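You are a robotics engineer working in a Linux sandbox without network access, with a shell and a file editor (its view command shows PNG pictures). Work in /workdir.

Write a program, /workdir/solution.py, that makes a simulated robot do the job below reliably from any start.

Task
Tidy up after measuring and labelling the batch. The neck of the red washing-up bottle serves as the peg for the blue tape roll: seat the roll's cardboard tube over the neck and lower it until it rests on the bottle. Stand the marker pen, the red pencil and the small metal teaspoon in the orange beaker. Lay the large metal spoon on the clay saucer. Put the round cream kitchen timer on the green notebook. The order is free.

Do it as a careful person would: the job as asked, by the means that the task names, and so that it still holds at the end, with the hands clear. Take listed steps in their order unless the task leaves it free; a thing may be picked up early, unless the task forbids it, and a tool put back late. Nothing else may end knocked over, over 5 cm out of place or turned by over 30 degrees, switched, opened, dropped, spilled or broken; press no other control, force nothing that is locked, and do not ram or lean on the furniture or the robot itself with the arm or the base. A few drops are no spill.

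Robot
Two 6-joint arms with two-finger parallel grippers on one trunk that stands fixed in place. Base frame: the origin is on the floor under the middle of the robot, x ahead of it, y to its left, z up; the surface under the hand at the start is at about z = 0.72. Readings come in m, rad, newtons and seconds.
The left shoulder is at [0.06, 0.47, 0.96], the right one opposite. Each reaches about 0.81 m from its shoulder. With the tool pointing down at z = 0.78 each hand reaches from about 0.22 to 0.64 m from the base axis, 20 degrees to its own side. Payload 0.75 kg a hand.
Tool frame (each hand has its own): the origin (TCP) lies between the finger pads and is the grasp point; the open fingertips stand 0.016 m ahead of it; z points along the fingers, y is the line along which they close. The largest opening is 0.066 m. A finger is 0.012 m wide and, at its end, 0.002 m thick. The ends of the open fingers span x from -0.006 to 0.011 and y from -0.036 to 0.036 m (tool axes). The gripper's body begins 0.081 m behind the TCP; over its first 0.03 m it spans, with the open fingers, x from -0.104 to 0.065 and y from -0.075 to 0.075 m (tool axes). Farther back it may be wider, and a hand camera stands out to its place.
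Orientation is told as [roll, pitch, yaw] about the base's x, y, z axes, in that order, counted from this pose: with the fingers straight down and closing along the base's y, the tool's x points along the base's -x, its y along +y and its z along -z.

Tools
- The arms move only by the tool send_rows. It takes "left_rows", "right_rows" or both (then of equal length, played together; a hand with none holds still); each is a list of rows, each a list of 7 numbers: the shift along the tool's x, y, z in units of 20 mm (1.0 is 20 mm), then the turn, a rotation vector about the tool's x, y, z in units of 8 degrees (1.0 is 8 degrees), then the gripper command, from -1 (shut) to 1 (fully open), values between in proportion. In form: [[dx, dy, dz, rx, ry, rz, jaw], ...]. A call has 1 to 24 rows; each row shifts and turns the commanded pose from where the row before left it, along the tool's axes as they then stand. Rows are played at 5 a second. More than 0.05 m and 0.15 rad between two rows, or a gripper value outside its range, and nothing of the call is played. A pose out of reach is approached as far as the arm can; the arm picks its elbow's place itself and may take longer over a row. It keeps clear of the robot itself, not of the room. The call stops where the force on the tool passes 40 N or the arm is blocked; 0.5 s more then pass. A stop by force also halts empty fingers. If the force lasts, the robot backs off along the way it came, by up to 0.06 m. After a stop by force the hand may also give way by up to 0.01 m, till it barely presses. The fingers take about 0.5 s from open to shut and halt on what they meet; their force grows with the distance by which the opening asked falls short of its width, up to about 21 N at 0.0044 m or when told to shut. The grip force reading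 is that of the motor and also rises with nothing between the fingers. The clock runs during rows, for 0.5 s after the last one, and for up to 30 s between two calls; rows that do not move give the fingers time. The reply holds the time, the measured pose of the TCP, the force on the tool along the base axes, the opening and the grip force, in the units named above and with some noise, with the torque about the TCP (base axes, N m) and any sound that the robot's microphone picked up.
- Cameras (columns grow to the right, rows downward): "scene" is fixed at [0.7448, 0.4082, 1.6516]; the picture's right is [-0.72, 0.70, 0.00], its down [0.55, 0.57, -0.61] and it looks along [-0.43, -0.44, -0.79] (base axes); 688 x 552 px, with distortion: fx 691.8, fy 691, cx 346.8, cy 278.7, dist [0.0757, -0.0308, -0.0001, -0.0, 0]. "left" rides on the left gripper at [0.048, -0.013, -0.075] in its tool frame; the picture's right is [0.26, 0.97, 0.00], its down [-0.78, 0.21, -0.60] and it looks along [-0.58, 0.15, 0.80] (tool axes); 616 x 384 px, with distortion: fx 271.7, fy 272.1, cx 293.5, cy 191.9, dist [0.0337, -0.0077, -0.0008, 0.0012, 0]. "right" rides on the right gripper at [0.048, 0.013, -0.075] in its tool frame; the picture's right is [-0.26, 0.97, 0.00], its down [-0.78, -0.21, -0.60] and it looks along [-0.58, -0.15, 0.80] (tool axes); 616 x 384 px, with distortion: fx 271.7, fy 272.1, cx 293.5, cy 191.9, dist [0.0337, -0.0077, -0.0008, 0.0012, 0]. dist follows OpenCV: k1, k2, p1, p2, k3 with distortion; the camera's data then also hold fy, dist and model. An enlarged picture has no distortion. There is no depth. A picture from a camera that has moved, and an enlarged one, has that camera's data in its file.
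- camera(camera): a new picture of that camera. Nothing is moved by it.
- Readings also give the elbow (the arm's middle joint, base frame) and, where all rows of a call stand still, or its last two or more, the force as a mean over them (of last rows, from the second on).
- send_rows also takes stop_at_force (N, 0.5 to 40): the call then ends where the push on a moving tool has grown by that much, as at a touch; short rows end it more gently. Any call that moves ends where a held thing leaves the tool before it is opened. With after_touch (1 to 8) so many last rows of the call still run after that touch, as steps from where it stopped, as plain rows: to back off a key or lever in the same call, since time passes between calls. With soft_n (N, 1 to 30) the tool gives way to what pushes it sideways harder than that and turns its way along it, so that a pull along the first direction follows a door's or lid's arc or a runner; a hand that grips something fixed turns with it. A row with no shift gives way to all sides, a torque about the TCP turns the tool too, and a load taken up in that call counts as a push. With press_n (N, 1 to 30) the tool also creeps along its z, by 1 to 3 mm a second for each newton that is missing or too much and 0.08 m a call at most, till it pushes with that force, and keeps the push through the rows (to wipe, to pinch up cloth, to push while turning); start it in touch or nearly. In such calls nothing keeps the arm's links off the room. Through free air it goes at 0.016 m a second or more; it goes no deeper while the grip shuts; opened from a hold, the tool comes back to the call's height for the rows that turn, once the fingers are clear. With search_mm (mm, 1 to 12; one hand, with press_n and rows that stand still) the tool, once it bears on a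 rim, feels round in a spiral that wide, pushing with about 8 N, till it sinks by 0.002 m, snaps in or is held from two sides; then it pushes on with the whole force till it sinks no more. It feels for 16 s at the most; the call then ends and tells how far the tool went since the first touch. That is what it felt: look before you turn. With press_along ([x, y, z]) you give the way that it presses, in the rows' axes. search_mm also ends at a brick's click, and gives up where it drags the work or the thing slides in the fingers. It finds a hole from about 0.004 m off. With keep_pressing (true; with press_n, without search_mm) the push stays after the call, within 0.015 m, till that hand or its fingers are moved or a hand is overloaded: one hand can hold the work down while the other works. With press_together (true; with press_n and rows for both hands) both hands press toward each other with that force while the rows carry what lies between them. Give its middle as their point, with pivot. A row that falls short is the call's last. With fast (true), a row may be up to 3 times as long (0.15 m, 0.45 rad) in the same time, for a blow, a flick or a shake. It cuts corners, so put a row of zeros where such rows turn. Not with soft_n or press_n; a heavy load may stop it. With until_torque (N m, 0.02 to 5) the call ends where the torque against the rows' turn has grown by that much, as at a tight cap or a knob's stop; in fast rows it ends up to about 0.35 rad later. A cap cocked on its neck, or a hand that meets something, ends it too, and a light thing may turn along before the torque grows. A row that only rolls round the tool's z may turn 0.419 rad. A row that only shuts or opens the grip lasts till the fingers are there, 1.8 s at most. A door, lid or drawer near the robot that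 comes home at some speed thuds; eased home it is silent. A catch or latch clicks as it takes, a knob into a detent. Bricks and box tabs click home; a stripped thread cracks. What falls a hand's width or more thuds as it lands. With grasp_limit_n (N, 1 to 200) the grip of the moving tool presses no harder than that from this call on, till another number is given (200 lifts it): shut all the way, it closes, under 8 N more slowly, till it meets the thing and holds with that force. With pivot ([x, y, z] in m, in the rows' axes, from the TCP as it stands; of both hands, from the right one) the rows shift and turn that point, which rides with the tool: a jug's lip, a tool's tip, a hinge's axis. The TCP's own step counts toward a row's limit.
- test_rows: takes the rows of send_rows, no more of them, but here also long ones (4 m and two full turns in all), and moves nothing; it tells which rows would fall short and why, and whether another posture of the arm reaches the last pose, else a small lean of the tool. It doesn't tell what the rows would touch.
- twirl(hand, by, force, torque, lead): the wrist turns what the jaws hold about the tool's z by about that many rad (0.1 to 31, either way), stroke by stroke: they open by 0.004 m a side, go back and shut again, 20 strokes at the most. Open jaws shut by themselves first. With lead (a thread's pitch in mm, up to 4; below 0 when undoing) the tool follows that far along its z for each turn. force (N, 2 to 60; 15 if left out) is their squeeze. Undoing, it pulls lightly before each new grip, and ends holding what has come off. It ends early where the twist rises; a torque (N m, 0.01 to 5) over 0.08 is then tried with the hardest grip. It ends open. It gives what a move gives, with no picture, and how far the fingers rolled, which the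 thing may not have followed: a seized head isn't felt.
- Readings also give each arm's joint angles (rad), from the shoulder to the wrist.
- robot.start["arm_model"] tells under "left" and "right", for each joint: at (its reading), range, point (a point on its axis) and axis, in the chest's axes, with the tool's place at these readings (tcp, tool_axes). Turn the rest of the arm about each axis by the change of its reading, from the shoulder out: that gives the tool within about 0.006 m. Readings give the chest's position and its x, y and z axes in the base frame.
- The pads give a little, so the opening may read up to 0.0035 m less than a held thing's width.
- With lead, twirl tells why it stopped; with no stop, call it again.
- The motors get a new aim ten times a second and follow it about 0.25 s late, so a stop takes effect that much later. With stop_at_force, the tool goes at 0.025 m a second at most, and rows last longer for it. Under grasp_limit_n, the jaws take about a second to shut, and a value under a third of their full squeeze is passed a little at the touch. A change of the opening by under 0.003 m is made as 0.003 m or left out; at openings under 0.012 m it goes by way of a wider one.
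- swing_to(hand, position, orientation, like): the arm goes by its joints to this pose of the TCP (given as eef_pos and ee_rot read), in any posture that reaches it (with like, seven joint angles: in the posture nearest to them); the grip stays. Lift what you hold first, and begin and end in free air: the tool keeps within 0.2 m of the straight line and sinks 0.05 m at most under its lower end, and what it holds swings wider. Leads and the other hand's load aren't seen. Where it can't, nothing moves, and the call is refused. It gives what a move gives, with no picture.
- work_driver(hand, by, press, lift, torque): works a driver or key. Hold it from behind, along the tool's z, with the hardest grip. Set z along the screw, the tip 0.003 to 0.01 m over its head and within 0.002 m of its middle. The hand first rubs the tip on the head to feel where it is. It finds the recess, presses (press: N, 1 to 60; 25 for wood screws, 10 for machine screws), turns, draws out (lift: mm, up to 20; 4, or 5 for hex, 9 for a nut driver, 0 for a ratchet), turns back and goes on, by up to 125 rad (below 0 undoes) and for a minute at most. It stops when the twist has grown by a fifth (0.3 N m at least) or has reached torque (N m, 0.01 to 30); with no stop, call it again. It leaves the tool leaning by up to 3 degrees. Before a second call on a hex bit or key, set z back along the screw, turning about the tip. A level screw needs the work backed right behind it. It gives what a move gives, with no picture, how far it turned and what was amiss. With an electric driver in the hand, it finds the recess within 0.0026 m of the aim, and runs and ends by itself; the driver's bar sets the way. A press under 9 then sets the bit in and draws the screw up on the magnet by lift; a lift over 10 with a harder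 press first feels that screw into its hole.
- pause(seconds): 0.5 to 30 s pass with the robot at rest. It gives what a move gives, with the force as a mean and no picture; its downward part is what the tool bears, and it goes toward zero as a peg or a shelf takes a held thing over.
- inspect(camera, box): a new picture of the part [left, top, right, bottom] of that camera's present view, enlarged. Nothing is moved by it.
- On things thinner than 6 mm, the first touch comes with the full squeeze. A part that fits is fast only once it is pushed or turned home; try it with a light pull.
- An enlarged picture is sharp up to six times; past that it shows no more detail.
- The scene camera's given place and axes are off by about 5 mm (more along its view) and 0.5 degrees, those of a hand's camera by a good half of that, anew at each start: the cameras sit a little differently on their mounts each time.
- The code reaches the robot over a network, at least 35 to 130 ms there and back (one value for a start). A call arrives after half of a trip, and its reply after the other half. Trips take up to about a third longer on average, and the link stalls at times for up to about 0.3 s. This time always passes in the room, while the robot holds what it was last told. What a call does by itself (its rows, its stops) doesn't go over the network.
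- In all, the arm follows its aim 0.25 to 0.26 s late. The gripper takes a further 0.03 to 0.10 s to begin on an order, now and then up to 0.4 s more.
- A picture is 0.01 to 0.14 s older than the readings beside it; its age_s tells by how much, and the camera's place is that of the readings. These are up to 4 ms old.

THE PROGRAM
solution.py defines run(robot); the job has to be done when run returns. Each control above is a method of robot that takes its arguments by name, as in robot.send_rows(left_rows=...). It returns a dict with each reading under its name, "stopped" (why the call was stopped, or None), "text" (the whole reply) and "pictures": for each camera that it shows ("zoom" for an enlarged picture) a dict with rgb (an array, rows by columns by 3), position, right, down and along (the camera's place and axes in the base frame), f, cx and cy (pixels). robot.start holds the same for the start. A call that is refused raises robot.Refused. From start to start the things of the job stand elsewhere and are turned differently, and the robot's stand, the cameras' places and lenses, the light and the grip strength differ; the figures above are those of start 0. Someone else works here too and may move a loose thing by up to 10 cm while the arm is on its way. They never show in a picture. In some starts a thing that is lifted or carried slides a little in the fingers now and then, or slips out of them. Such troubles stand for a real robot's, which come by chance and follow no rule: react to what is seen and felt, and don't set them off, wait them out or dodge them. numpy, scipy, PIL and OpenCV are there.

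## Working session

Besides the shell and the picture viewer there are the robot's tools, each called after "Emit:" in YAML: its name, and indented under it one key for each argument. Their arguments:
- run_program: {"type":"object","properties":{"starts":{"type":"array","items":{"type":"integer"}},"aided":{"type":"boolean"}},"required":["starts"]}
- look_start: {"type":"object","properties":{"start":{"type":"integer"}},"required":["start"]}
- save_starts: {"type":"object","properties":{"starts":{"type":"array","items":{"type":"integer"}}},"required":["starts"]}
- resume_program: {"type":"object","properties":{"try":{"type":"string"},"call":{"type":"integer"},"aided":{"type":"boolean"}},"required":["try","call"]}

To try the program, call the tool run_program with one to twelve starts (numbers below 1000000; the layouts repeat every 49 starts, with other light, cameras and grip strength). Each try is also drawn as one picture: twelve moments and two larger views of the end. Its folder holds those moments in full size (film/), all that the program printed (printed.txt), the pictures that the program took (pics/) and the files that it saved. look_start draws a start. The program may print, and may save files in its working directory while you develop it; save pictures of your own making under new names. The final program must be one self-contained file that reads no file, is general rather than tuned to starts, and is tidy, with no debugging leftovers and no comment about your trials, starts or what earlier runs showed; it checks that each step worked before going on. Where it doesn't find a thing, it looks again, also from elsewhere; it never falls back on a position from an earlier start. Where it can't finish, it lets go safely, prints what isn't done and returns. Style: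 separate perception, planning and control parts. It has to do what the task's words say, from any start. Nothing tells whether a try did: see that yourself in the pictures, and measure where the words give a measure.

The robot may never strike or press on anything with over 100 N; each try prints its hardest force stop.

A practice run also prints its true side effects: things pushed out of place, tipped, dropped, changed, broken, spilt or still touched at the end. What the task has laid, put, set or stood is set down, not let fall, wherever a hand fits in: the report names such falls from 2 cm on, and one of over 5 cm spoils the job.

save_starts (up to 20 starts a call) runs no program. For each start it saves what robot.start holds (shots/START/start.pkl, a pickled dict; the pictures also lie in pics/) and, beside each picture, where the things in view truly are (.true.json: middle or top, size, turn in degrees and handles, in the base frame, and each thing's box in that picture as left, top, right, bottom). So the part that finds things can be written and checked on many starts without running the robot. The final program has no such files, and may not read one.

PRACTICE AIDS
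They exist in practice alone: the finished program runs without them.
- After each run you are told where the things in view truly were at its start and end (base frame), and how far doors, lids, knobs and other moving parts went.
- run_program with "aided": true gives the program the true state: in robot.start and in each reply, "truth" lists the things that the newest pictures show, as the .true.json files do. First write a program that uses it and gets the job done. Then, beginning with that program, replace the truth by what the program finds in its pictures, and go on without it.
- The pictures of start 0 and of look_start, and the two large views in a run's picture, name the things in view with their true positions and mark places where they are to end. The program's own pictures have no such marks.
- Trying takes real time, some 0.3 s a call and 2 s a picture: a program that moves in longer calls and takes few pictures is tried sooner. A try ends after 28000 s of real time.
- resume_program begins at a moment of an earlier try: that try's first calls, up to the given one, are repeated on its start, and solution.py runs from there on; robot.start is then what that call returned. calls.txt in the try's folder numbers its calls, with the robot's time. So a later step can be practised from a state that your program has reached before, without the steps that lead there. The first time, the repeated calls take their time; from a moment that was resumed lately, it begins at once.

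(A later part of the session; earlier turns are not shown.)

```bash
cd /workdir; cat src/p2_view.py
```

```text
# ======================================================================================
# Perception: cameras
# ======================================================================================

def told_pose(picture):
    """A camera's pose as its picture reports it."""
    axes = np.array([picture["right"], picture["down"], picture["along"]], float).T
    return pose(Rotation.from_matrix(axes).as_matrix(), picture["position"])


def meet_plane(T, rays, z):
    """Where rays, given in the frame of a camera with pose T, meet a level plane."""
    d = rays @ T[:3, :3].T
    return T[:3, 3] + d * ((z - T[2, 3]) / np.minimum(d[..., 2], -1e-3))[..., None]


class View:
    """A picture with its lens, the best known pose of its camera and how far out each pixel sees."""

    def __init__(self, picture, T):
        self.rgb, self.T = picture["rgb"], T
        self.focal = np.array([picture["f"], picture.get("fy", picture["f"])])
        self.centre = np.array([picture["cx"], picture["cy"]])
        self.lens = np.array(picture.get("dist", np.zeros(5)), float)
        self.size = np.array(self.rgb.shape[1::-1])
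        self.tones = cv2.GaussianBlur(np.log(self.rgb.astype(np.float32) + 12), (0, 0), 0.7)
        self.range = np.where((self.rgb[..., 0] > 0) | ("dist" in picture), 9, 0).astype(np.float32)

    @property
    def eye(self):
        return self.T[:3, 3]

    def project(self, points):
        """Pixels of points in the base frame; what is behind or far beside the camera lands outside."""
        x, y, z = np.float32(self.T[:3, :3].T) @ (np.float32(points).reshape(-1, 3) - np.float32(self.eye)).T
        ahead = z > 0.3 * np.sqrt(x * x + y * y)
        z[~ahead] = 1
        x, y = x / z, y / z
        if self.lens.any():
            k1, k2, p1, p2 = self.lens[:4].tolist()
            r2 = np.minimum(x * x + y * y, 3)
            gain = 1 + r2 * (k1 + k2 * r2) + 2 * p1 * y + 2 * p2 * x
            x, y = x * gain + p2 * r2, y * gain + p1 * r2
        pixels = np.stack([v * float(f) + float(c) for v, f, c in zip((x, y), self.focal, self.centre)], -1)
        pixels[~ahead] = -1e3
        return pixels.reshape(points.shape[:-1] + (2,))

    def rays(self, pixels):
        """Unit directions in the base frame through pixels (n, 2)."""
        flat = cv2.undistortPoints(((pixels - self.centre) / self.focal)[:, None], np.eye(3), self.lens)[:, 0]
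        return unit(np.c_[flat, np.ones(len(flat))]) @ self.T[:3, :3].T

    def hide(self, balls):
        """Mask what these balls (x, y, z, radius) cover."""
        offset = balls[:, :3] - self.eye
        apart = norm(offset) > balls[:, 3] + 0.01
        spread = np.arcsin(balls[apart, 3] / norm(offset[apart])) + 4 / self.focal[0]
        columns, rows = np.meshgrid(*(np.arange(2, n, 4) for n in self.size))
        rays = np.float32(self.rays(np.c_[columns.ravel(), rows.ravel()]))
        free = (rays @ np.float32(unit(offset[apart]).T) < np.float32(np.cos(spread))).all(1).reshape(rows.shape)
        self.range *= cv2.resize(free.astype(np.uint8), tuple(self.size), interpolation=cv2.INTER_NEAREST)

    def blocked_by(self, solids):
        """This view without what lies in or behind some solids, each given by its outer points."""
        view = copy(self)
        view.range = self.range.copy()
        for points in solids:
            pixels = self.project(points)
            if (pixels[:, 0] > -999).all():
                cover = cv2.fillConvexPoly(np.zeros(self.range.shape, np.uint8), cv2.convexHull(np.int32(pixels)), 1) > 0
                view.range[cover] = np.minimum(view.range[cover], norm(points[:, :2] - self.eye[:2]).min())
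        return view

    def sample(self, image, points):
        """An image of this view read at points (..., 3), and whether each point can be seen."""
        shape = points.shape[:-1]
        pixels = self.project(points).reshape(-1, 2)
        padded = np.pad(pixels, ((0, -len(pixels) % 1024), (0, 0))).reshape(-1, 1024, 2)
        values = cv2.remap(image, padded, None, cv2.INTER_LINEAR, borderMode=cv2.BORDER_REPLICATE)
        limit = cv2.remap(self.range, padded, None, cv2.INTER_NEAREST).ravel()[:len(pixels)].reshape(shape)
        values = values.reshape((-1,) + image.shape[2:])[:len(pixels)]
        out = np.hypot(points[..., 0] - float(self.eye[0]), points[..., 1] - float(self.eye[1]))
        return values.reshape(shape + image.shape[2:]), out < limit

    def sees(self, points):
        return self.sample(self.range, points)[1]


def stitched(pictures):
    """One picture from overlapping enlarged parts of a camera's view, brought to one scale and one exposure."""
    focal = pictures[0]["f"]
    scales = [focal / p["f"] for p in pictures]
    centres = [np.multiply([p["cx"], p["cy"]], s) for p, s in zip(pictures, scales)]
    centre = np.max(centres, axis=0)
    size = np.max([centre - c + np.multiply(p["rgb"].shape[1::-1], s) for p, c, s in zip(pictures, centres, scales)], 0)
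    canvas = np.zeros((int(size[1]), int(size[0]), 3), np.float32)
    for picture, own_centre, scale in zip(pictures, centres, scales):
        part = cv2.warpAffine(np.maximum(picture["rgb"], 1), np.c_[np.eye(2) * scale, centre - own_centre],
                              canvas.shape[1::-1], np.zeros(canvas.shape, np.uint8), cv2.INTER_LINEAR, cv2.BORDER_TRANSPARENT)
        covered = part[..., 0] > 0
        shared = covered & (canvas[..., 0] > 0)
        gain = canvas[shared].mean(0) / part[shared].mean(0) if shared.sum() > 500 else 1.0
        canvas[covered] = part[covered] * gain
    return dict(pictures[0], rgb=canvas, cx=centre[0], cy=centre[1])


def raster(low, high, step, z=TABLE):
    """Points (rows, columns, 3) on a level plane."""
    x, y = np.meshgrid(*(np.arange(a, b, step) for a, b in zip(low, high)), indexing="ij")
    return np.dstack([x, y, np.full(x.shape, z)])


def blur(image, seen, sigma):
    """Gaussian mean over the pixels that are seen."""
    mask = seen.astype(np.float32)
    share = np.maximum(cv2.GaussianBlur(mask, (0, 0), sigma), 1e-3)
    if image.ndim == 3:
        mask, share = mask[..., None], share[..., None]
    return cv2.GaussianBlur(image.astype(np.float32) * mask, (0, 0), sigma) / share


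# ======================================================================================
# Perception: where the hands truly are
# ======================================================================================

class GrainMap:
    """The table's wood grain as the scene camera sees it. Hand pictures are matched against it."""

    HALF, STEP = 16, 0.001

    def __init__(self, view):
        self.camera = view.T
        self.points = raster((0.14, -0.7), (0.84, 0.5), self.STEP)
        colour, seen = view.sample(view.rgb, self.points)
        self.seen = seen & (self.points[..., 0] > 0.19) & self.woody(colour)
        self.grain = self.texture(colour, self.seen)
        self.rays = apply(inverse(self.camera), self.points)

    @staticmethod
    def woody(colour):
        colour = colour.astype(np.float32)
        wood = (colour.max(2) > 45) & (colour[..., 0] >= colour[..., 1] - 8) & (colour[..., 0] > colour[..., 2] + 3)
        return cv2.erode(wood.astype(np.uint8), np.ones((3, 3), np.uint8)) > 0

    @staticmethod
    def texture(colour, seen):
        level = np.log(colour[..., 1].astype(np.float32) + colour[..., 2] + 20)
        detail = blur(level, seen, 1.0) - blur(level, seen, 3.5)
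        return (detail / np.sqrt(blur(detail ** 2, seen, 6) + 1e-5) * seen).astype(np.float32)

    def match(self, view, scene, reach):
        """Rays of the hand's camera and of the scene camera to patches of grain that both show."""
        points = meet_plane(scene, self.rays, TABLE)
        colour, seen = view.sample(view.rgb, points)
        height = view.eye[2] - TABLE
        seen &= self.woody(colour) & (norm(points[..., :2] - view.eye[:2]) < max(2.0 * height, 0.25))
        grain, half, span = self.texture(colour, seen), self.HALF, self.HALF + reach
        usable = cv2.blur((seen & self.seen).astype(np.float32), (2 * half, 2 * half)) > 0.72
        spots = np.argwhere(usable[span:-span:8, span:-span:8]) * 8 + span
        own, other = [], []
        for i, j in spots[::len(spots) // 500 + 1]:
            fit = cv2.matchTemplate(self.grain[i - span:i + span + 1, j - span:j + span + 1],
                                    grain[i - half:i + half + 1, j - half:j + half + 1], cv2.TM_CCOEFF_NORMED)
            a, b = np.unravel_index(fit.argmax(), fit.shape)
            if fit[a, b] > 0.45 and 0 < min(a, b) and max(a, b) < 2 * reach:
                peak = [a - reach + summit(fit[a - 1:a + 2, b]), b - reach + summit(fit[a, b - 1:b + 2]), 0]
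                own.append(points[i, j])
                other.append(self.points[i, j] + np.multiply(peak, self.STEP))
        return (apply(inverse(view.T), np.reshape(own, (-1, 3))), apply(inverse(self.camera), np.reshape(other, (-1, 3))))

    def leave_out(self, points):
        """Do not match where a thing with these outer points covers the table."""
        cells = (meet_plane(self.camera, apply(inverse(self.camera), points), TABLE) - self.points[0, 0]) / self.STEP
        cover = cv2.fillConvexPoly(np.zeros(self.seen.shape, np.uint8), cv2.convexHull(np.ascontiguousarray(cells[:, [1, 0]], np.int32)), 1)
        self.seen &= cv2.dilate(cover, np.ones((9, 9), np.uint8)) == 0
        self.grain *= self.seen

    def register(self, view, scene, doubt, least):
        """Matched rays, if the least number agree on one pose of the hand's camera. Doubt is its error in m."""
        start, twist, doubt = view.T, np.zeros(6), max(doubt, 0.004)
        spread = np.r_[[doubt * 2.5] * 3, [doubt * 0.6] * 3]
        chance = np.random.default_rng(0)
        for reach in [r for r in (40, 24) if doubt > r / 4000] + [12, 5, 4]:
            own, other = self.match(view, scene, reach)
            if len(own) < 12:
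                view.T = start
                return None
            goal = meet_plane(scene, other, TABLE)

            def misses(x):
                return (meet_plane(nudged(start, x), own, TABLE) - goal)[:, :2] / 0.0005

            if reach > 10:
                miss = misses(twist)
                slope = np.stack([misses(twist + d) - miss for d in np.diag(spread) * 0.01], -1) * 100
                picks = chance.integers(len(own), size=(300, 3))
                A = slope[picks].reshape(-1, 6, 6)
                At = np.swapaxes(A, 1, 2)
                steps = -np.linalg.solve(At @ A + np.eye(6), At @ miss[picks].reshape(-1, 6, 1))[..., 0]
                agree = (norm(miss + np.einsum("nij,kj->kni", slope, steps)) < 5).sum(1)
                twist = twist + steps[agree.argmax()] * spread
            twist = least_squares(lambda x: np.r_[misses(x).ravel(), x / spread], twist,
                                  x_scale=spread, loss="cauchy", f_scale=2).x
            view.T = nudged(start, twist)
        good = np.flatnonzero(norm(misses(twist)) < 2)
        if len(good) < max(least, 0.35 * len(own)):
            view.T = start
            return None
        good = good[::max(5, len(good) // 60)]
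        return own[good], other[good]


def summit(three):
    """Offset of the top of the parabola through three samples."""
    bend = three[0] + three[2] - 2 * three[1]
    return (three[0] - three[2]) / (2 * bend) if bend < -1e-9 else 0.0


class Calibration:
    """Fits the errors of both arms and of the scene camera to all matched hand pictures at once."""

    SCENE_SPREAD = np.r_[[0.006] * 3, [0.005] * 3]
    ARM_SPREAD = np.r_[0.018, 0.008, 0.008, 0.05, 0.03, 0.045, [0.0035] * 3, [0.005] * 2, [0.0015] * 2,
                       [0.004] * 4, [0.004] * 3, [0.0035] * 3]
    LOOSE = np.r_[[0.0015] * 3, [0.0004] * 3]
    MATCH_NOISE = 0.0007

    def __init__(self, scene, shoulders, mounts):
        self.told_scene, self.shoulders, self.mounts = scene, shoulders, mounts
        self.spread = np.r_[self.SCENE_SPREAD, self.ARM_SPREAD, self.ARM_SPREAD]
        self.errors = np.zeros(len(self.spread))
        self.covariance = np.diag(self.spread ** 2)
        self.sightings = []

    def columns(self, side):
        return 6 + SIDES.index(side) * Kinematics.ERROR_COUNT + np.arange(Kinematics.ERROR_COUNT)

    @property
    def scene(self):
        return nudged(self.told_scene, self.errors[:6])

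    def model(self, side):
        return Kinematics(self.shoulders[side], self.errors[self.columns(side)])

    def camera(self, side, q, change=0.0):
        model = Kinematics(self.shoulders[side], self.errors[self.columns(side)] + change)
        return model.forward(q) @ nudged(self.mounts[side], model.mount)

    def camera_slope(self, side, q):
        """How the pose of a hand's camera moves (n, 6) with each error of its arm, for postures (n, 6)."""
        T = self.camera(side, q)
        moved = [self.camera(side, q, d) for d in 1e-5 * np.eye(Kinematics.ERROR_COUNT)]
        return np.stack([twist_between(T, M) for M in moved], -1) / 1e-5

    def doubt(self, side, q):
        """How far (m) a hand's camera may be from where it is thought to be, for one posture or many."""
        slope = np.zeros(q.shape[:-1] + (6, len(self.errors)))
        slope[..., self.columns(side)] = self.camera_slope(side, q)
        reach = self.camera(side, q)[..., :3, 3] - self.scene[:3, 3]
        slope[..., 2, 2] = slope[..., 3, 3] = slope[..., 4, 4] = -1
        slope[..., 3, 2], slope[..., 4, 2] = reach[..., 1], -reach[..., 0]
        variance = np.einsum("...ij,jk,...ik->...i", slope, self.covariance, slope)
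        return np.sqrt(variance @ np.r_[[0.25 ** 2] * 3, [1.0] * 3])

    def add(self, side, q, own, other):
        self.sightings.append((side, q, own, other))
        for trusted in (1, 1, 0, 0):
            self.improve(trusted)

    def improve(self, trusted=0):
        """One Gauss-Newton step. Each picture may be slightly off on its own, and stray ones count less."""
        normal, gradient = np.diag(self.spread ** -2.0), self.errors / self.spread ** 2
        for side in SIDES:
            mine = [s for s in self.sightings if s[0] == side]
            if not mine:
                continue
            q = np.array([s[1] for s in mine])
            for n, (T, slope, (_, _, own, other)) in enumerate(zip(self.camera(side, q), self.camera_slope(side, q), mine)):
                here, by_hand = self.footprint(T, own)
                there, by_scene = self.footprint(self.scene, other)
                J = np.zeros((len(here), len(self.errors)))
                J[:, :6], J[:, self.columns(side)] = -by_scene, by_hand @ slope
                loose = by_hand * self.LOOSE
                weight = np.linalg.inv(self.MATCH_NOISE ** 2 * np.eye(len(here)) + loose @ loose.T)
                if n < len(mine) - trusted:
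                    weight /= max(1.0, norm(loose.T @ weight @ (here - there)) / 4) ** 2
                normal += J.T @ weight @ J
                gradient += J.T @ weight @ (here - there)
        self.covariance = np.linalg.inv(normal)
        self.errors = self.errors - self.covariance @ gradient

    @staticmethod
    def footprint(T, rays):
        """Where rays meet the table (flat x, y pairs), and how that moves with the camera's pose."""
        at = [meet_plane(nudged(T, d), rays, TABLE)[:, :2].ravel() for d in np.vstack([np.zeros(6), 1e-6 * np.eye(6)])]
        return at[0], (np.array(at[1:]) - at[0]).T / 1e-6
```

```bash
cd /workdir; cat src/p3_find.py
```

```text
# ======================================================================================
# Perception: what the things look like
# ======================================================================================

def colour(*ways):
    """One or two sets of weights on log red, green and blue, either of which rises by about 1.5 onto a thing."""
    return np.array([ways[0], ways[-1]], float)


BLUE, GREEN, RED, ORANGE = colour([-1.5, 0, 1.5]), colour([-4, 4, 0]), colour([2.5, -2.5, 0]), colour([4, -1, -3])
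PALE, DARK = colour([-2.5, 0, 3.3]), colour([-2.3, 0, 0])
METAL, CLAY, DUSTY = colour([-2.5, 0, 0], [-2, 0, 3]), colour([7, -7, 0], [2.5, 0, 0]), colour([-5, 8, 0])


def edges(at, tangent, tint, front=0.0, back=0.0, radius=0.0, span=0.0, slack=0.0):
    """Edge elements (n, 8, 3). Each shows while its front faces the eye and its back does not. With a radius it is
    the side of a rod, which a span flattens. Slack is how far the real edge may be from it."""
    sizes = np.multiply.outer(radius, EX) + np.multiply.outer(slack, EY)
    return np.stack(np.broadcast_arrays(at, tangent, *tint, front, back, span, sizes), 1).astype(np.float32)


def border(at, face, outward, tint, crease=False, slack=0.0):
    """The border of a face: a marking on it, or a crease that shows only against what lies behind."""
    return edges(at, np.cross(face, outward), tint, face, outward * crease, slack=slack)


def rim(z, radius, tint, count=24, crease=False, slack=0.0):
    """A circle on an upward face."""
    return border(circle(count) * radius + UP * z, UP, circle(count), tint, crease, slack)


def band(z, radius, tint, toward, count=16, crease=False, slack=0.0):
    """A circle round an upright wall, where the colour ends toward the top (1) or the bottom (-1)."""
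    return border(circle(count) * radius + UP * z, circle(count), UP * toward, tint, crease, slack)


def flanks(z, radius, tint, span=0.0, slack=0.0):
    """Both sides of an upright body, which may be wider along x."""
    return np.vstack([edges(np.outer(z, UP), UP * way, tint, radius=radius, span=np.multiply.outer(span, EX), slack=slack)
                      for way in (1, -1)])


def laid(elements, height):
    """Edges of an upright body after it is laid along the x axis at a height."""
    elements[:, [0, 1, 4, 5, 6]] = elements[:, [0, 1, 4, 5, 6]] @ turn(1, np.pi / 2).T
    elements[:, 0, 2] += height
    return elements


def spot(at, inner, outer, tint, count=8):
    """A patch of colour, told from a ring round it."""
    return edges(at + circle(count) * (inner + outer) / 2, np.cross(UP, circle(count)), tint, slack=(outer - inner) / 2)


@dataclass(eq=False)
class Shape:
    """A thing in its own frame: origin on the table under its middle, x along its length."""

    outline: np.ndarray     # all its edges
    core: np.ndarray        # a few edges that look alike at every turn about the hub
    solids: list            # prisms that hold it
    hub: float = 0.0
    turns: float = 0.0      # the angle after which it looks the same again; 0 if it is round
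    balls: np.ndarray = None
    region: tuple = ((0.19, -0.68), (0.78, 0.48))

    @property
    def height(self):
        return max(solid[-1] for solid in self.solids)

    @property
    def width(self):
        return norm(corners_of(self.solids)[:, :2]).max()


def spoon_shape(scale):
    x, z, half = np.array([[-88, -75, -60, -40, -20, 0, 15, 28],
                           [2, 1.5, 3, 6, 10, 13.5, 16, 16.5],
                           [5.5, 5.7, 5.3, 4.6, 3.8, 3, 2.7, 2.9]]) * 0.001 * scale
    along = np.linspace(x[0], x[-1], 16)
    spine, width = np.c_[along, 0 * along, np.interp(along, x, z)], np.interp(along, x, half)
    ring, size = circle(24)[np.r_[:11, 14:24]], np.array([0.0298, 0.0195, 0]) * scale
    bowl, across = np.array([0.0647, 0, 0.012]) * scale, np.cross(UP, unit(ring * size[[1, 0, 2]]))
    outline = [edges(spine, EX * way, METAL, radius=0.001, span=np.outer(width - 0.001, EY), slack=slack)
               for way in (1, -1) for slack in (0, 0.004)]
    outline += [edges(bowl + ring * size, across, METAL, UP), edges(bowl + ring * size, across, DARK, UP, slack=0.006),
                edges(np.array([[-0.0945 * scale, y, 0.002] for y in (-0.002, 0, 0.002)]), -EY, METAL, UP)]
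    balls = np.vstack([np.c_[spine, width], np.c_[bowl + ring[::2] * (size - [0.005, 0.005, 0]), [0.005] * 11],
                       np.r_[bowl - UP * 0.006 * scale, 0.006 * scale]])
    solids = [prism((-0.03 * scale, 0), 0, 0.017 * scale, 0.006 * scale, half=(0.06 * scale, 0)),
              prism(bowl, 0, 0.014 * scale, 0.02 * scale, half=(0.01 * scale, 0))]
    return Shape(np.vstack(outline), spot(bowl, 0.012 * scale, 0.038 * scale, DARK, 12), solids, bowl[0], 2 * np.pi, balls)


def stick_shape(half_length, radius, outline, hub, tint):
    along = np.linspace(radius - half_length, half_length - radius, 20)
    balls = np.c_[along, 0 * along, 0 * along + radius, 0 * along + radius]
    return Shape(laid(np.vstack(outline), radius), spot([hub, 0, radius], 0, radius + 0.008, tint),
                 [prism((0, 0), 0, 2 * radius, radius, half=(half_length - radius, 0))], hub, 2 * np.pi, balls)


def marker_shape():
    ends = [part for z, way in ((-0.0675, -1), (0.0675, 1)) for part in (
        band(z, 0.008, DARK, way, 8, crease=True), border(circle(8) * 0.008 + UP * z, UP * way, circle(8), DARK, crease=True))]
    return stick_shape(0.0675, 0.009, [
        flanks(np.linspace(-0.055, 0.014, 10), 0.0087, PALE), flanks(np.r_[-0.064, np.linspace(0.022, 0.062, 7)], 0.0093, DARK),
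        band(0.0185, 0.009, DARK, -1, 12), band(-0.06, 0.009, DARK, 1, 12), *ends], 0.043, DARK)


def pencil_shape():
    return stick_shape(0.086, 0.00375, [
        flanks(np.linspace(-0.06, 0.069, 16), 0.00375, RED), band(-0.064, 0.0035, RED, -1, 8), band(0.073, 0.0035, RED, 1, 8),
        flanks(np.linspace(-0.084, -0.078, 3), 0.0035, PALE)], 0.0, RED)


def bottle_shape():
    z = np.array([10, 25, 105, 115, 125, 135, 145, 160, 175, 188]) * 0.001
    wide = np.array([39, 39, 39, 39, 39, 37, 34, 27, 20, 15]) * 0.001
    deep = np.array([25, 25, 25, 25, 25, 23, 21, 18.5, 16.5, 14]) * 0.001
    outline = [flanks(z, deep, RED, wide - deep, slack=0.002), flanks([0.197, 0.2, 0.204, 0.208], 0.015, PALE),
               band(0.195, 0.015, PALE, -1), rim(0.21, 0.015, PALE, 16, crease=True)]
    solids = [prism((0, 0), 0, 0.135, 0.025, half=(0.014, 0)), prism((0, 0), 0, 0.16, 0.022, half=(0.011, 0)),
              prism((0, 0), 0, 0.18, 0.018, half=(0.006, 0)), prism((0, 0), 0, 0.21, 0.016), prism((0, 0), 0, 0.225, 0.01)]
    core = [flanks(z[2:], (wide + deep)[2:] / 2, RED, slack=0.012), flanks([0.2, 0.207], 0.015, PALE, slack=0.008)]
    return Shape(np.vstack(outline), np.vstack(core), solids, turns=np.pi)


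def notebook_shape():
    half, along = np.array([0.0745, 0.105, 0]), np.linspace(-0.9, 0.9, 12)[:, None]
    sides = [border((out + along * np.cross(UP, out)) * half + UP * 0.013, UP, out, GREEN, slack=slack)
             for out in (EX, EY, -EX, -EY) for slack in (0.003, 0.012)]
    return Shape(np.vstack(sides), spot(UP * 0.013, 0.066, 0.135, GREEN, 24), [prism((0, 0), 0, 0.013, 0.003, half=half)], turns=np.pi)


def round_shape(outline, solids, **more):
    outline = np.vstack(outline)
    return Shape(outline, outline[::2], solids, **more)


def all_shapes():
    """The things, in the order in which they are looked for: large and plain ones first."""
    wall = np.linspace(0.01, 0.105, 10)
    return {
        "bottle": bottle_shape(),
        "vinegar": round_shape(
            [band(0.178, 0.093, BLUE, -1, 48, slack=0.006), band(0.247, 0.093, BLUE, 1, 48, slack=0.006),
             rim(0.39, 0.026, PALE, crease=True, slack=0.004), flanks([0.365, 0.375, 0.385], 0.026, PALE, slack=0.004)],
            [prism((0, 0), 0, 0.33, 0.096), prism((0, 0), 0, 0.36, 0.07), prism((0, 0), 0, 0.39, 0.03)],
            region=((0.64, -0.46), (0.86, -0.11))),
        "basin": round_shape(
            [rim(0.105, 0.16, BLUE * 2, 64, slack=0.008), rim(0.105, 0.13, PALE, 32, slack=0.045)],
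            [prism((0, 0), 0, 0.11, 0.165), prism((0, 0), 0, 0.15, 0.12)], region=((0.6, -0.74), (0.82, -0.4))),
        "beaker": round_shape(
            [rim(0.115, 0.044, ORANGE, 32, crease=True), flanks(wall, 0.0355 + 0.074 * wall, ORANGE),
             band(0, 0.0355, ORANGE, -1, crease=True), rim(0.115, 0.0415, ORANGE, 24)],
            [prism((0, 0), 0, 0.06, 0.04, hole=0.033), prism((0, 0), 0.06, 0.115, 0.044, hole=0.039)]),
        "timer": round_shape(
            [rim(0.056, 0.029, PALE, 40, crease=True), spot(UP * 0.058, 0.018, 0.042, PALE, 16),
             flanks([0.037, 0.044, 0.051], 0.031, np.array([PALE[0], DARK[0]])),
             band(0.035, 0.031, DARK, 1, 24), band(0.033, 0.031, DARK, -1, 24)],
            [prism((0, 0), 0, 0.06, 0.031)],
            balls=np.vstack([np.c_[circle(8) * 0.016 + UP * z, [0.015] * 8] for z in (0.015, 0.045)])),
        "tape": round_shape(
            [rim(0.025, 0.056, BLUE, 32, crease=True), rim(0.025, 0.041, -BLUE, 32), flanks([0.006, 0.019], 0.056, BLUE),
             band(0, 0.056, BLUE, -1, 32, crease=True)],
            [prism((0, 0), 0, 0.025, 0.056, hole=0.038)],
            balls=np.vstack([np.c_[circle(24) * 0.047 + UP * z, [0.009] * 24] for z in (0.007, 0.018)])),
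        "saucer": round_shape(
            [rim(0.026, 0.075, CLAY, 48), rim(0.026, 0.075, CLAY, 24, slack=0.012), rim(0.006, 0.06, DUSTY, 24, crease=True)],
            [prism((0, 0), 0, 0.028, 0.075, hole=0.062)]),
        "notebook": notebook_shape(),
        "marker": marker_shape(),
        "pencil": pencil_shape(),
        "spoon": spoon_shape(1.0),
        "teaspoon": spoon_shape(0.741)}


# ======================================================================================
# Perception: finding things
# ======================================================================================

CHANCE_FIT = 0.3


def contrasts(view, elements, poses, gap):
    """For each pose and edge, how clearly (-1 to 1) the view shows that edge, and whether it could."""
    at, tangent, tint, other_tint, front, back, span, sizes = np.moveaxis(elements, 1, 0)
    poses = np.float32(poses)
    sight = np.float32(apply(inverse(poses), view.eye[None])) - at
    across = np.cross(tangent, sight)
    distance = np.sqrt(np.einsum("kni,kni->kn", across, across)) + np.float32(1e-6)
    across /= distance[..., None]
    radius = sizes[:, 0] + np.abs(along_each(across, span))
    shows = (along_each(sight, front) >= 0) & (along_each(sight, back) <= 0) & (distance > 1.3 * radius)
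    radius /= np.sqrt(np.maximum(1 - (radius / distance) ** 2, 0.4))
    gap = np.maximum(np.maximum(sizes[:, 1], np.float32(gap)), distance * np.float32(1.2 / view.focal[0]))
    offsets = np.stack([np.where(radius > 0, np.maximum(radius - gap, 0), -gap), radius + gap])
    tones, seen = view.sample(view.tones, apply(poses, at + across * offsets[..., None]))
    step = tones[0] - tones[1]
    return np.tanh(np.maximum(along_each(step, tint), along_each(step, other_tint))), shows & seen[0] & seen[1]


def along_each(vectors, directions):
    return np.einsum("kni,ni->kn", vectors, directions)


def evidence(views, elements, poses, gap):
    """How much better than by chance the views show the edges at each pose, and how much of them they could show.
    A view counts by its sharpness at that place."""
    total, shown = np.zeros((2, len(poses)))
    middles = apply(poses, np.float64(elements[:, 0].mean(0, keepdims=True)))[:, 0]
    extent = norm(np.ptp(elements[:, 0], axis=0)) / 2
    for view in views:
        pixel = norm(middles - view.eye) / view.focal[0]
        beside = np.abs(view.project(middles) - view.size / 2) - view.size / 2
        inside = np.flatnonzero(beside.max(1) < 1.5 * extent / pixel)
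        for part in np.array_split(inside, len(inside) // 1500 + 1) if len(inside) else ():
            clear, seen = contrasts(view, elements, poses[part], gap)
            weight = 1.3 / (1 + (pixel[part] / max(0.001, 0.012 * extent)) ** 2)
            total[part] += weight * ((clear - CHANCE_FIT) * seen).mean(1)
            shown[part] += weight * seen.mean(1)
    return total, shown


@dataclass
class Sighting:
    T: np.ndarray
    evidence: float
    shown: float

    @property
    def fit(self):
        """Mean clearness of the edges that could be seen; it is low where few could."""
        return self.evidence / max(self.shown, 0.35) + CHANCE_FIT


def polish(shape, views, T, moves, size=0.003):
    """Climb to the best fitting pose. Moves (n, 6) are the ways in which it may change, each about 1 m long."""
    steps = np.array([np.zeros(len(moves)), *np.eye(len(moves)), *-np.eye(len(moves)),
                      *np.random.default_rng(0).normal(0, 0.8, (8 * len(moves), len(moves)))]) @ moves
    for scale in size * 0.5 ** np.arange(int(np.log2(size / 0.0003)) + 1):
        for _ in range(6):
            poses = T @ pose(from_rotvec(steps[:, :3] * scale), steps[:, 3:] * scale)
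            total, shown = evidence(views, shape.outline, poses, max(scale, 0.0012))
            best = total.argmax()
            T = poses[best]
            if best == 0:
                break
    return Sighting(T, total[best], shown[best])


def level_moves(shape):
    return np.array([[0, 0, 0, 1, 0, 0], [0, 0, 0, 0, 1, 0], [0, 0, 1 / shape.width, 0, 0, 0]])[:3 if shape.turns else 2]


def best_of(values, count):
    return np.argsort(-values)[:count]


def likeliest(shape, views, poses, count=4):
    """A few distinct poses, out of many, that fit the views best."""
    if len(poses) > 3000:
        poses = poses[best_of(evidence(views, shape.outline[::3], poses, 0.004)[0], 2000)]
    poses, found = poses[best_of(evidence(views, shape.outline, poses, 0.003)[0], 2000)], []
    while len(poses) and len(found) < count:
        found.append(poses[0])
        marks = apply(poses, np.outer([-1, 1], EX if shape.turns else UP) * 0.05)
        poses = poses[norm(marks - marks[0]).max(1) > 0.012]
    return found


def level_poses(shape, views, spots):
    """Poses worth trying for a thing that stands or lies as usual, with its hub on one of the spots."""
    spots = spots[best_of(evidence(views, shape.core, shift(spots - EX * shape.hub), 0.004)[0], 400)]
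    yaws = np.arange(0, shape.turns + 1e-6, 0.06)
    return (pose(turn(2, yaws), spots[:, None]) @ shift(-EX * shape.hub)).reshape(-1, 4, 4)


def search(shape, leading, views, spots):
    """The best sighting of a thing on a level. The leading views propose and all views judge."""
    starts = likeliest(shape, leading, level_poses(shape, leading, spots))
    return max((polish(shape, views, T, level_moves(shape)) for T in starts), key=lambda s: s.evidence)
```

```bash
cd /workdir; cat src/p4_space.py src/p6_ctrl.py
```

```text
# ======================================================================================
# Planning: free space and routes
# ======================================================================================

ROBOT_STAND = [prism((-0.05, 0), 0.785, 0.835, 0.002, half=(0.22, 0.63)), prism((-0.2, 0), 0.8, 1.7, 0.04)]
NO_BALLS = np.zeros((0, 4))


def carried(T, balls):
    """Balls (n, 4) carried by poses (..., 4, 4)."""
    centres = apply(T, balls[:, :3])
    return np.concatenate([centres, np.broadcast_to(balls[:, 3:], centres.shape[:-1] + (1,))], -1)


def link_balls(model, q):
    """Balls along the forearm and the upper arm."""
    elbow, wrist, _ = model.chain(q)
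    share = np.array([0.15, 0.32, 0.5, 0.68, 0.85, 1.0])[:, None]
    fore = wrist[..., None, :] + share * (elbow - wrist)[..., None, :]
    upper = model.shoulder + share[1:] * (elbow - model.shoulder)[..., None, :]
    centres = np.concatenate([fore, upper], -2)
    return np.concatenate([centres, np.full(centres.shape[:-1] + (1,), 0.042)], -1)


@dataclass
class Space:
    """What one arm, with its jaws at some opening and perhaps a load, has to keep clear of."""

    side: str
    model: Kinematics
    prisms: list
    opening: float = FULL_OPENING
    load: np.ndarray = field(default_factory=lambda: NO_BALLS)

    def hand_clearance(self, T, tips_at_table=False):
        """Clearance of the hand and its load. At a grasp, the fingertips and the load may be at the table."""
        fingers, body = hand_balls(self.side, self.opening)
        balls = carried(T, np.vstack([fingers, self.load, body]))
        own_base = [prism(self.model.shoulder, 0.8, 1.03, 0.075)]
        gaps = distance_to(self.prisms + ROBOT_STAND + own_base, balls[..., :3]) - balls[..., 3]
        above = balls[..., 2] - balls[..., 3] - TABLE
        if tips_at_table:
            above[..., :len(fingers) + len(self.load)] += 0.02
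        return np.minimum(gaps, above).min(-1)

    def clearance(self, q, tips_at_table=False):
        links = link_balls(self.model, q)
        gaps = (distance_to(self.prisms + ROBOT_STAND, links[..., :3]) - links[..., 3]).min(-1)
        return np.minimum(gaps, self.hand_clearance(self.model.forward(q), tips_at_table))

    def route(self, start, goal, margin=0.03):
        """Corners of a short way through joint space that keeps the margin, or at its ends what they have."""
        ends = np.array([start, goal])
        room, spots = self.clearance(ends) - 0.002, self.model.forward(ends)[:, :3, 3]

        def clear(a, b):
            q = a + np.linspace(0, 1, int(effort(b - a) / 0.025) + 3)[:, None] * (b - a)
            away = norm(self.model.forward(q)[:, None, :3, 3] - spots)
            return (self.clearance(q) >= np.minimum(margin, (room + 0.15 * away).min(1))).all()

        if clear(start, goal):
            return [goal]
        chance = np.random.default_rng(0)
        share = np.r_[np.zeros(60), np.ones(60), chance.uniform(0, 1, 280)][:, None]
        vias = start + share * (goal - start) + chance.uniform(0.1, 1, (400, 1)) * (
            chance.normal(size=(400, 6)) * [0.2, 0.25, 0.3, 0.15, 0.3, 0.15] - [0, 0.4, 0, 0, 0, 0])
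        vias = vias[(self.model.margin(vias) > 0) & (self.clearance(vias) > margin)]
        vias = vias[np.argsort(effort(vias - start) + effort(vias - goal))][:120]
        outward, homeward = [], []
        for via in vias:
            leaves, arrives = clear(start, via), clear(via, goal)
            if leaves and arrives:
                return [via, goal]
            outward += [via] * int(leaves)
            homeward += [via] * int(arrives)
        pairs = sorted(product(outward, homeward), key=lambda p: effort(np.diff([start, *p, goal], axis=0)).sum())
        for first, second in pairs[:400]:
            if clear(first, second):
                return [first, second, goal]
        raise Trouble(f"no free way for the {self.side} arm")


def effort(step):
    """Roughly how far (m) a change of the joints moves the farthest part of the hand."""
    return norm(step * np.array([0.6, 0.6, 0.45, 0.2, 0.22, 0.11]))


def line(model, q, T, step=0.01):
    """Postures that take the tool straight from posture q to pose T."""
    start = model.forward(q)
    twist = twist_between(start, T)
    count = int(max(norm(twist[3:]) / step, norm(twist[:3]) / (4 * step))) + 1
    path = [q]
    for share in np.arange(1, count + 1) / count:
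        path.append(model.solve_near(nudged(start, twist * share), path[-1]))
    return np.array(path[1:])


def lookouts(space, lens, targets, count=4000):
    """Postures well clear of everything, and how many of the target points the hand's camera sees from each."""
    chance = np.random.default_rng(0)
    outward = 1 if space.side == "left" else -1
    spots = chance.uniform([0.25, -0.15, 0.82], [0.56, 0.36, 1.02], (count, 3)) * [1, outward, 1]
    heading = bearing(spots - space.model.shoulder) + chance.normal(0, 0.9, count)
    axes = tool_axes(heading, chance.uniform(0, 1.4, count), chance.uniform(-np.pi, np.pi, count))
    q = space.model.solve(pose(axes, spots)).reshape(-1, 6)
    q = q[(space.model.margin(q) > 0.08) & (np.abs(q[:, 2] - 1.7) < 0.75) & (np.abs(q[:, 3]) < 2.0)]
    q = q[space.clearance(q) > 0.055]
    tool = space.model.forward(q)
    eye = (tool @ lens.T)[:, None, :3, 3]
    near = norm(targets[:, :2] - eye[..., :2]) < 1.8 * (eye[..., 2] - TABLE)
    return q, (lens.sees(apply(inverse(tool), targets)) & near).sum(1)


# ======================================================================================
# Control
# ======================================================================================

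class Arm:
    """Moves one arm by its joints, making up for the play that friction leaves in them."""

    SIGNS = {"left": np.array([-1, 1, 1, -1, 1, -1]), "right": np.ones(6)}
    SLACK = np.array([0.001, 0.001, 0.0012, 0.003, 0.003, 0.005])

    def __init__(self, rig, side):
        self.rig, self.side = rig, side
        self.shoulder = np.array([0.06, 0.47 if side == "left" else -0.47, 0.96])
        self.nominal = self.model = Kinematics(self.shoulder)
        self.aim, self.jaw = self.q, 1.0
        self.lag, self.adrift = self.usual_lag(self.q), False
        self.load = None

    def reading(self, name):
        return self.rig.reply[f"{self.side}_{name}"]

    @property
    def read_pose(self):
        return pose(Rotation.from_euler("xyz", self.reading("ee_rot")).as_matrix() @ DOWN, self.reading("eef_pos"))

    @property
    def q(self):
        """Joint readings, sharpened by the finer reading of the tool's pose."""
        q = np.delete(self.reading("joint angles"), 2) * self.SIGNS[self.side]
        weight = np.r_[[1.0] * 3, [4.0] * 3]
        J = self.nominal.jacobian(q) * weight[:, None]
        miss = twist_between(self.nominal.forward(q), self.read_pose) * weight
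        return q + np.linalg.solve(J.T @ J + 0.1 * np.eye(6), J.T @ miss)

    @property
    def pose(self):
        return self.model.forward(self.q)

    @property
    def opening(self):
        return self.reading("gripper_width")

    def rows(self, aims):
        T = self.nominal.forward(np.vstack([self.aim, aims]))
        step = inverse(T[:-1]) @ T[1:]
        return np.c_[step[:, :3, 3] / 0.02, to_rotvec(step[:, :3, :3]) / np.radians(8), np.full(len(step), self.jaw)]

    def play(self, aims, **options):
        """Send joint aims, one for each row."""
        for first in range(0, len(aims), 24):
            part = aims[first:first + 24]
            self.rig.call("send_rows", **{f"{self.side}_rows": self.rows(part).tolist()}, **options)
            self.aim = part[-1]
            if self.rig.reply["stopped"]:
                self.aim, self.lag, self.adrift = self.q, self.usual_lag(self.q), True
                raise Stopped(f"the {self.side} arm was stopped: {self.rig.reply['stopped']}")

    @staticmethod
    def usual_lag(q):
        """Reading minus aim, for joints that last moved backward and forward. Friction grows with the load."""
        reach = abs(0.62 * np.sin(q[1] + 0.2) + 0.38 * np.sin(q[1] + q[2]))
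        return np.array([[0.002, 0.010 + 0.026 * reach ** 2, 0.006, 0.004, 0.005, 0.004],
                         [-0.002, -0.009, -0.008, -0.004, -0.003, -0.004]])

    def follow(self, path, speed=0.2):
        """Go through postures at a speed (m/s), starting and ending softly."""
        corners = np.vstack([self.q, path])
        along = np.r_[0, np.cumsum(effort(np.diff(corners, axis=0)) + 1e-9)]
        count = int(1.25 * along[-1] / (0.2 * speed)) + 1
        pace = np.minimum(np.minimum(np.arange(count) + 0.5, count - 0.5 - np.arange(count)), 2.5)
        marks = np.cumsum(pace) / pace.sum() * along[-1]
        aims, reached, way = [self.aim], corners[0].copy(), np.zeros(6)
        for mark in marks:
            q = np.array([np.interp(mark, along, joint) for joint in corners.T])
            moves = np.abs(q - reached) > self.SLACK
            way[moves], reached[moves] = np.sign(q - reached)[moves], q[moves]
            gone = np.clip(mark / 0.1 - 0.5, 0, 1)
            lag = (1 - gone) * self.lag + gone * self.usual_lag(q)
            aim = np.where(way == 0, aims[-1], reached - np.where(way > 0, lag[1], lag[0]))
            step = aim - aims[-1]
            twist = twist_between(*self.nominal.forward(np.array([aims[-1], aim])))
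            parts = int(max(norm(twist[:3]) / 0.135, norm(twist[3:]) / 0.045, np.abs(step).max() / 0.2)) + 1
            aims += [aims[-1] + step * k / parts for k in range(1, parts + 1)]
        self.play(np.array(aims[1:]))
        surprise = np.where(way == 0, 0, self.q - self.aim - np.where(way > 0, lag[1], lag[0]))
        self.lag = lag + surprise
        self.rig.trace.append(dict(side=self.side, begin=corners[0], way=way, goal=corners[-1], aim=self.aim, q=self.q, speed=speed, reply=self.rig.reply))

    def settle(self, T, within=0.0012, tries=6):
        """Correct the last millimetres toward a pose; its position counts more than its turn."""
        weight = np.r_[[0.06] * 3, [1.0] * 3]
        for _ in range(tries):
            miss = twist_between(self.pose, T) * weight
            if norm(miss[3:]) < within and norm(miss[:3]) < 1.5 * within:
                return
            J = self.model.jacobian(self.q) * weight[:, None]
            self.follow([self.q + np.linalg.solve(J.T @ J + 0.04 ** 2 * np.eye(6), J.T @ miss)], 0.05)

    def retake_aim(self):
        """After a stop the robot's aim is not known exactly; a swing to where the arm is sets it anew."""
        T = self.nominal.forward(self.aim)
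        turned = Rotation.from_matrix(T[:3, :3] @ DOWN).as_euler("xyz")
        joints = np.insert(self.aim * self.SIGNS[self.side], 2, 0)
        self.rig.call("swing_to", hand=self.side, position=T[:3, 3].tolist(), orientation=turned.tolist(), like=joints.tolist())
        self.adrift = False

    def set_jaws(self, opening, **options):
        self.jaw = 2 * np.clip(opening / FULL_OPENING, 0, 1) - 1
        self.play(np.array([self.aim] * 2), **options)

    def balls(self):
        """Balls that cover the whole arm as it stands."""
        hand = carried(self.pose, np.vstack(hand_balls(self.side, self.opening)))
        return np.vstack([hand, link_balls(self.model, self.q)])


class Rig:
    """The robot: its arms, its cameras and what is known of their errors."""

    def __init__(self, robot):
        self.robot, self.reply = robot, robot.start
        self.trace = []
        self.arms = {side: Arm(self, side) for side in SIDES}
        pictures = robot.start["pictures"]
        mounts = {side: inverse(arm.read_pose) @ told_pose(pictures[side]) for side, arm in self.arms.items()}
        shoulders = {side: arm.shoulder for side, arm in self.arms.items()}
        self.calibration = Calibration(told_pose(pictures["scene"]), shoulders, mounts)
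        self.overview = View(pictures["scene"], self.calibration.scene)
        self.lenses = {side: View(pictures[side], mounts[side]) for side in SIDES}
        for side, lens in self.lenses.items():
            lens.hide(np.vstack(hand_balls(side, FULL_OPENING)))
        self.grain = None

    def call(self, name, **arguments):
        self.reply = getattr(self.robot, name)(**arguments)

    def masked(self, view):
        for arm in self.arms.values():
            view.hide(arm.balls())
        return view

    def scene_view(self, points, enlarged=None):
        """An enlarged scene picture round these points, put together from parts where one is too coarse."""
        pixels, size = self.overview.project(points), self.overview.size
        pixels = np.clip(pixels[pixels[:, 0] > -999], 0, size)
        low, high = pixels.min(0), pixels.max(0)
        part = (size * np.clip(((high - low) / size).max(), 1 / 6, 1 / (enlarged or 1))).astype(int)
        starts = [np.linspace(a, b - s, int(np.ceil((b - a - s) / (s - 8))) + 1) if b - a > s + 1 else [(a + b - s) / 2]
                  for a, b, s in zip(low, high, part)]
        corners = [np.clip(corner, 0, size - part).astype(int) for corner in product(*starts)]
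        counts = [((pixels >= c) & (pixels <= c + part)).all(1).sum() for c in corners]
        pictures = [self.robot.inspect(camera="scene", box=np.r_[c, c + part].tolist())["pictures"]["zoom"]
                    for c, count in zip(corners, counts) if count >= 0.1 * max(counts)]
        picture = stitched(pictures)
        self.trace.append(dict(camera="scene", picture=picture, reply=self.reply))
        return self.masked(View(picture, self.calibration.scene))

    def hand_view(self, arm):
        """A picture from a hand. Where it shows enough of the table, it also improves the calibration."""
        picture = self.robot.camera(camera=arm.side)["pictures"][arm.side]
        self.trace.append(dict(camera=arm.side, picture=picture, reply=self.reply))
        view = self.masked(View(picture, self.calibration.camera(arm.side, arm.q)))
        scene, doubt = self.calibration.scene, self.calibration.doubt(arm.side, arm.q)
        rays = self.grain.register(view, scene, doubt, 55) or self.grain.register(view, scene, 0.01 + 1.5 * doubt, 90)
        if rays:
            self.calibration.add(arm.side, arm.q, *rays)
            for each in self.arms.values():
                each.model = self.calibration.model(each.side)
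        view.T, view.matched = self.calibration.camera(arm.side, arm.q), bool(rays)
        return view
```

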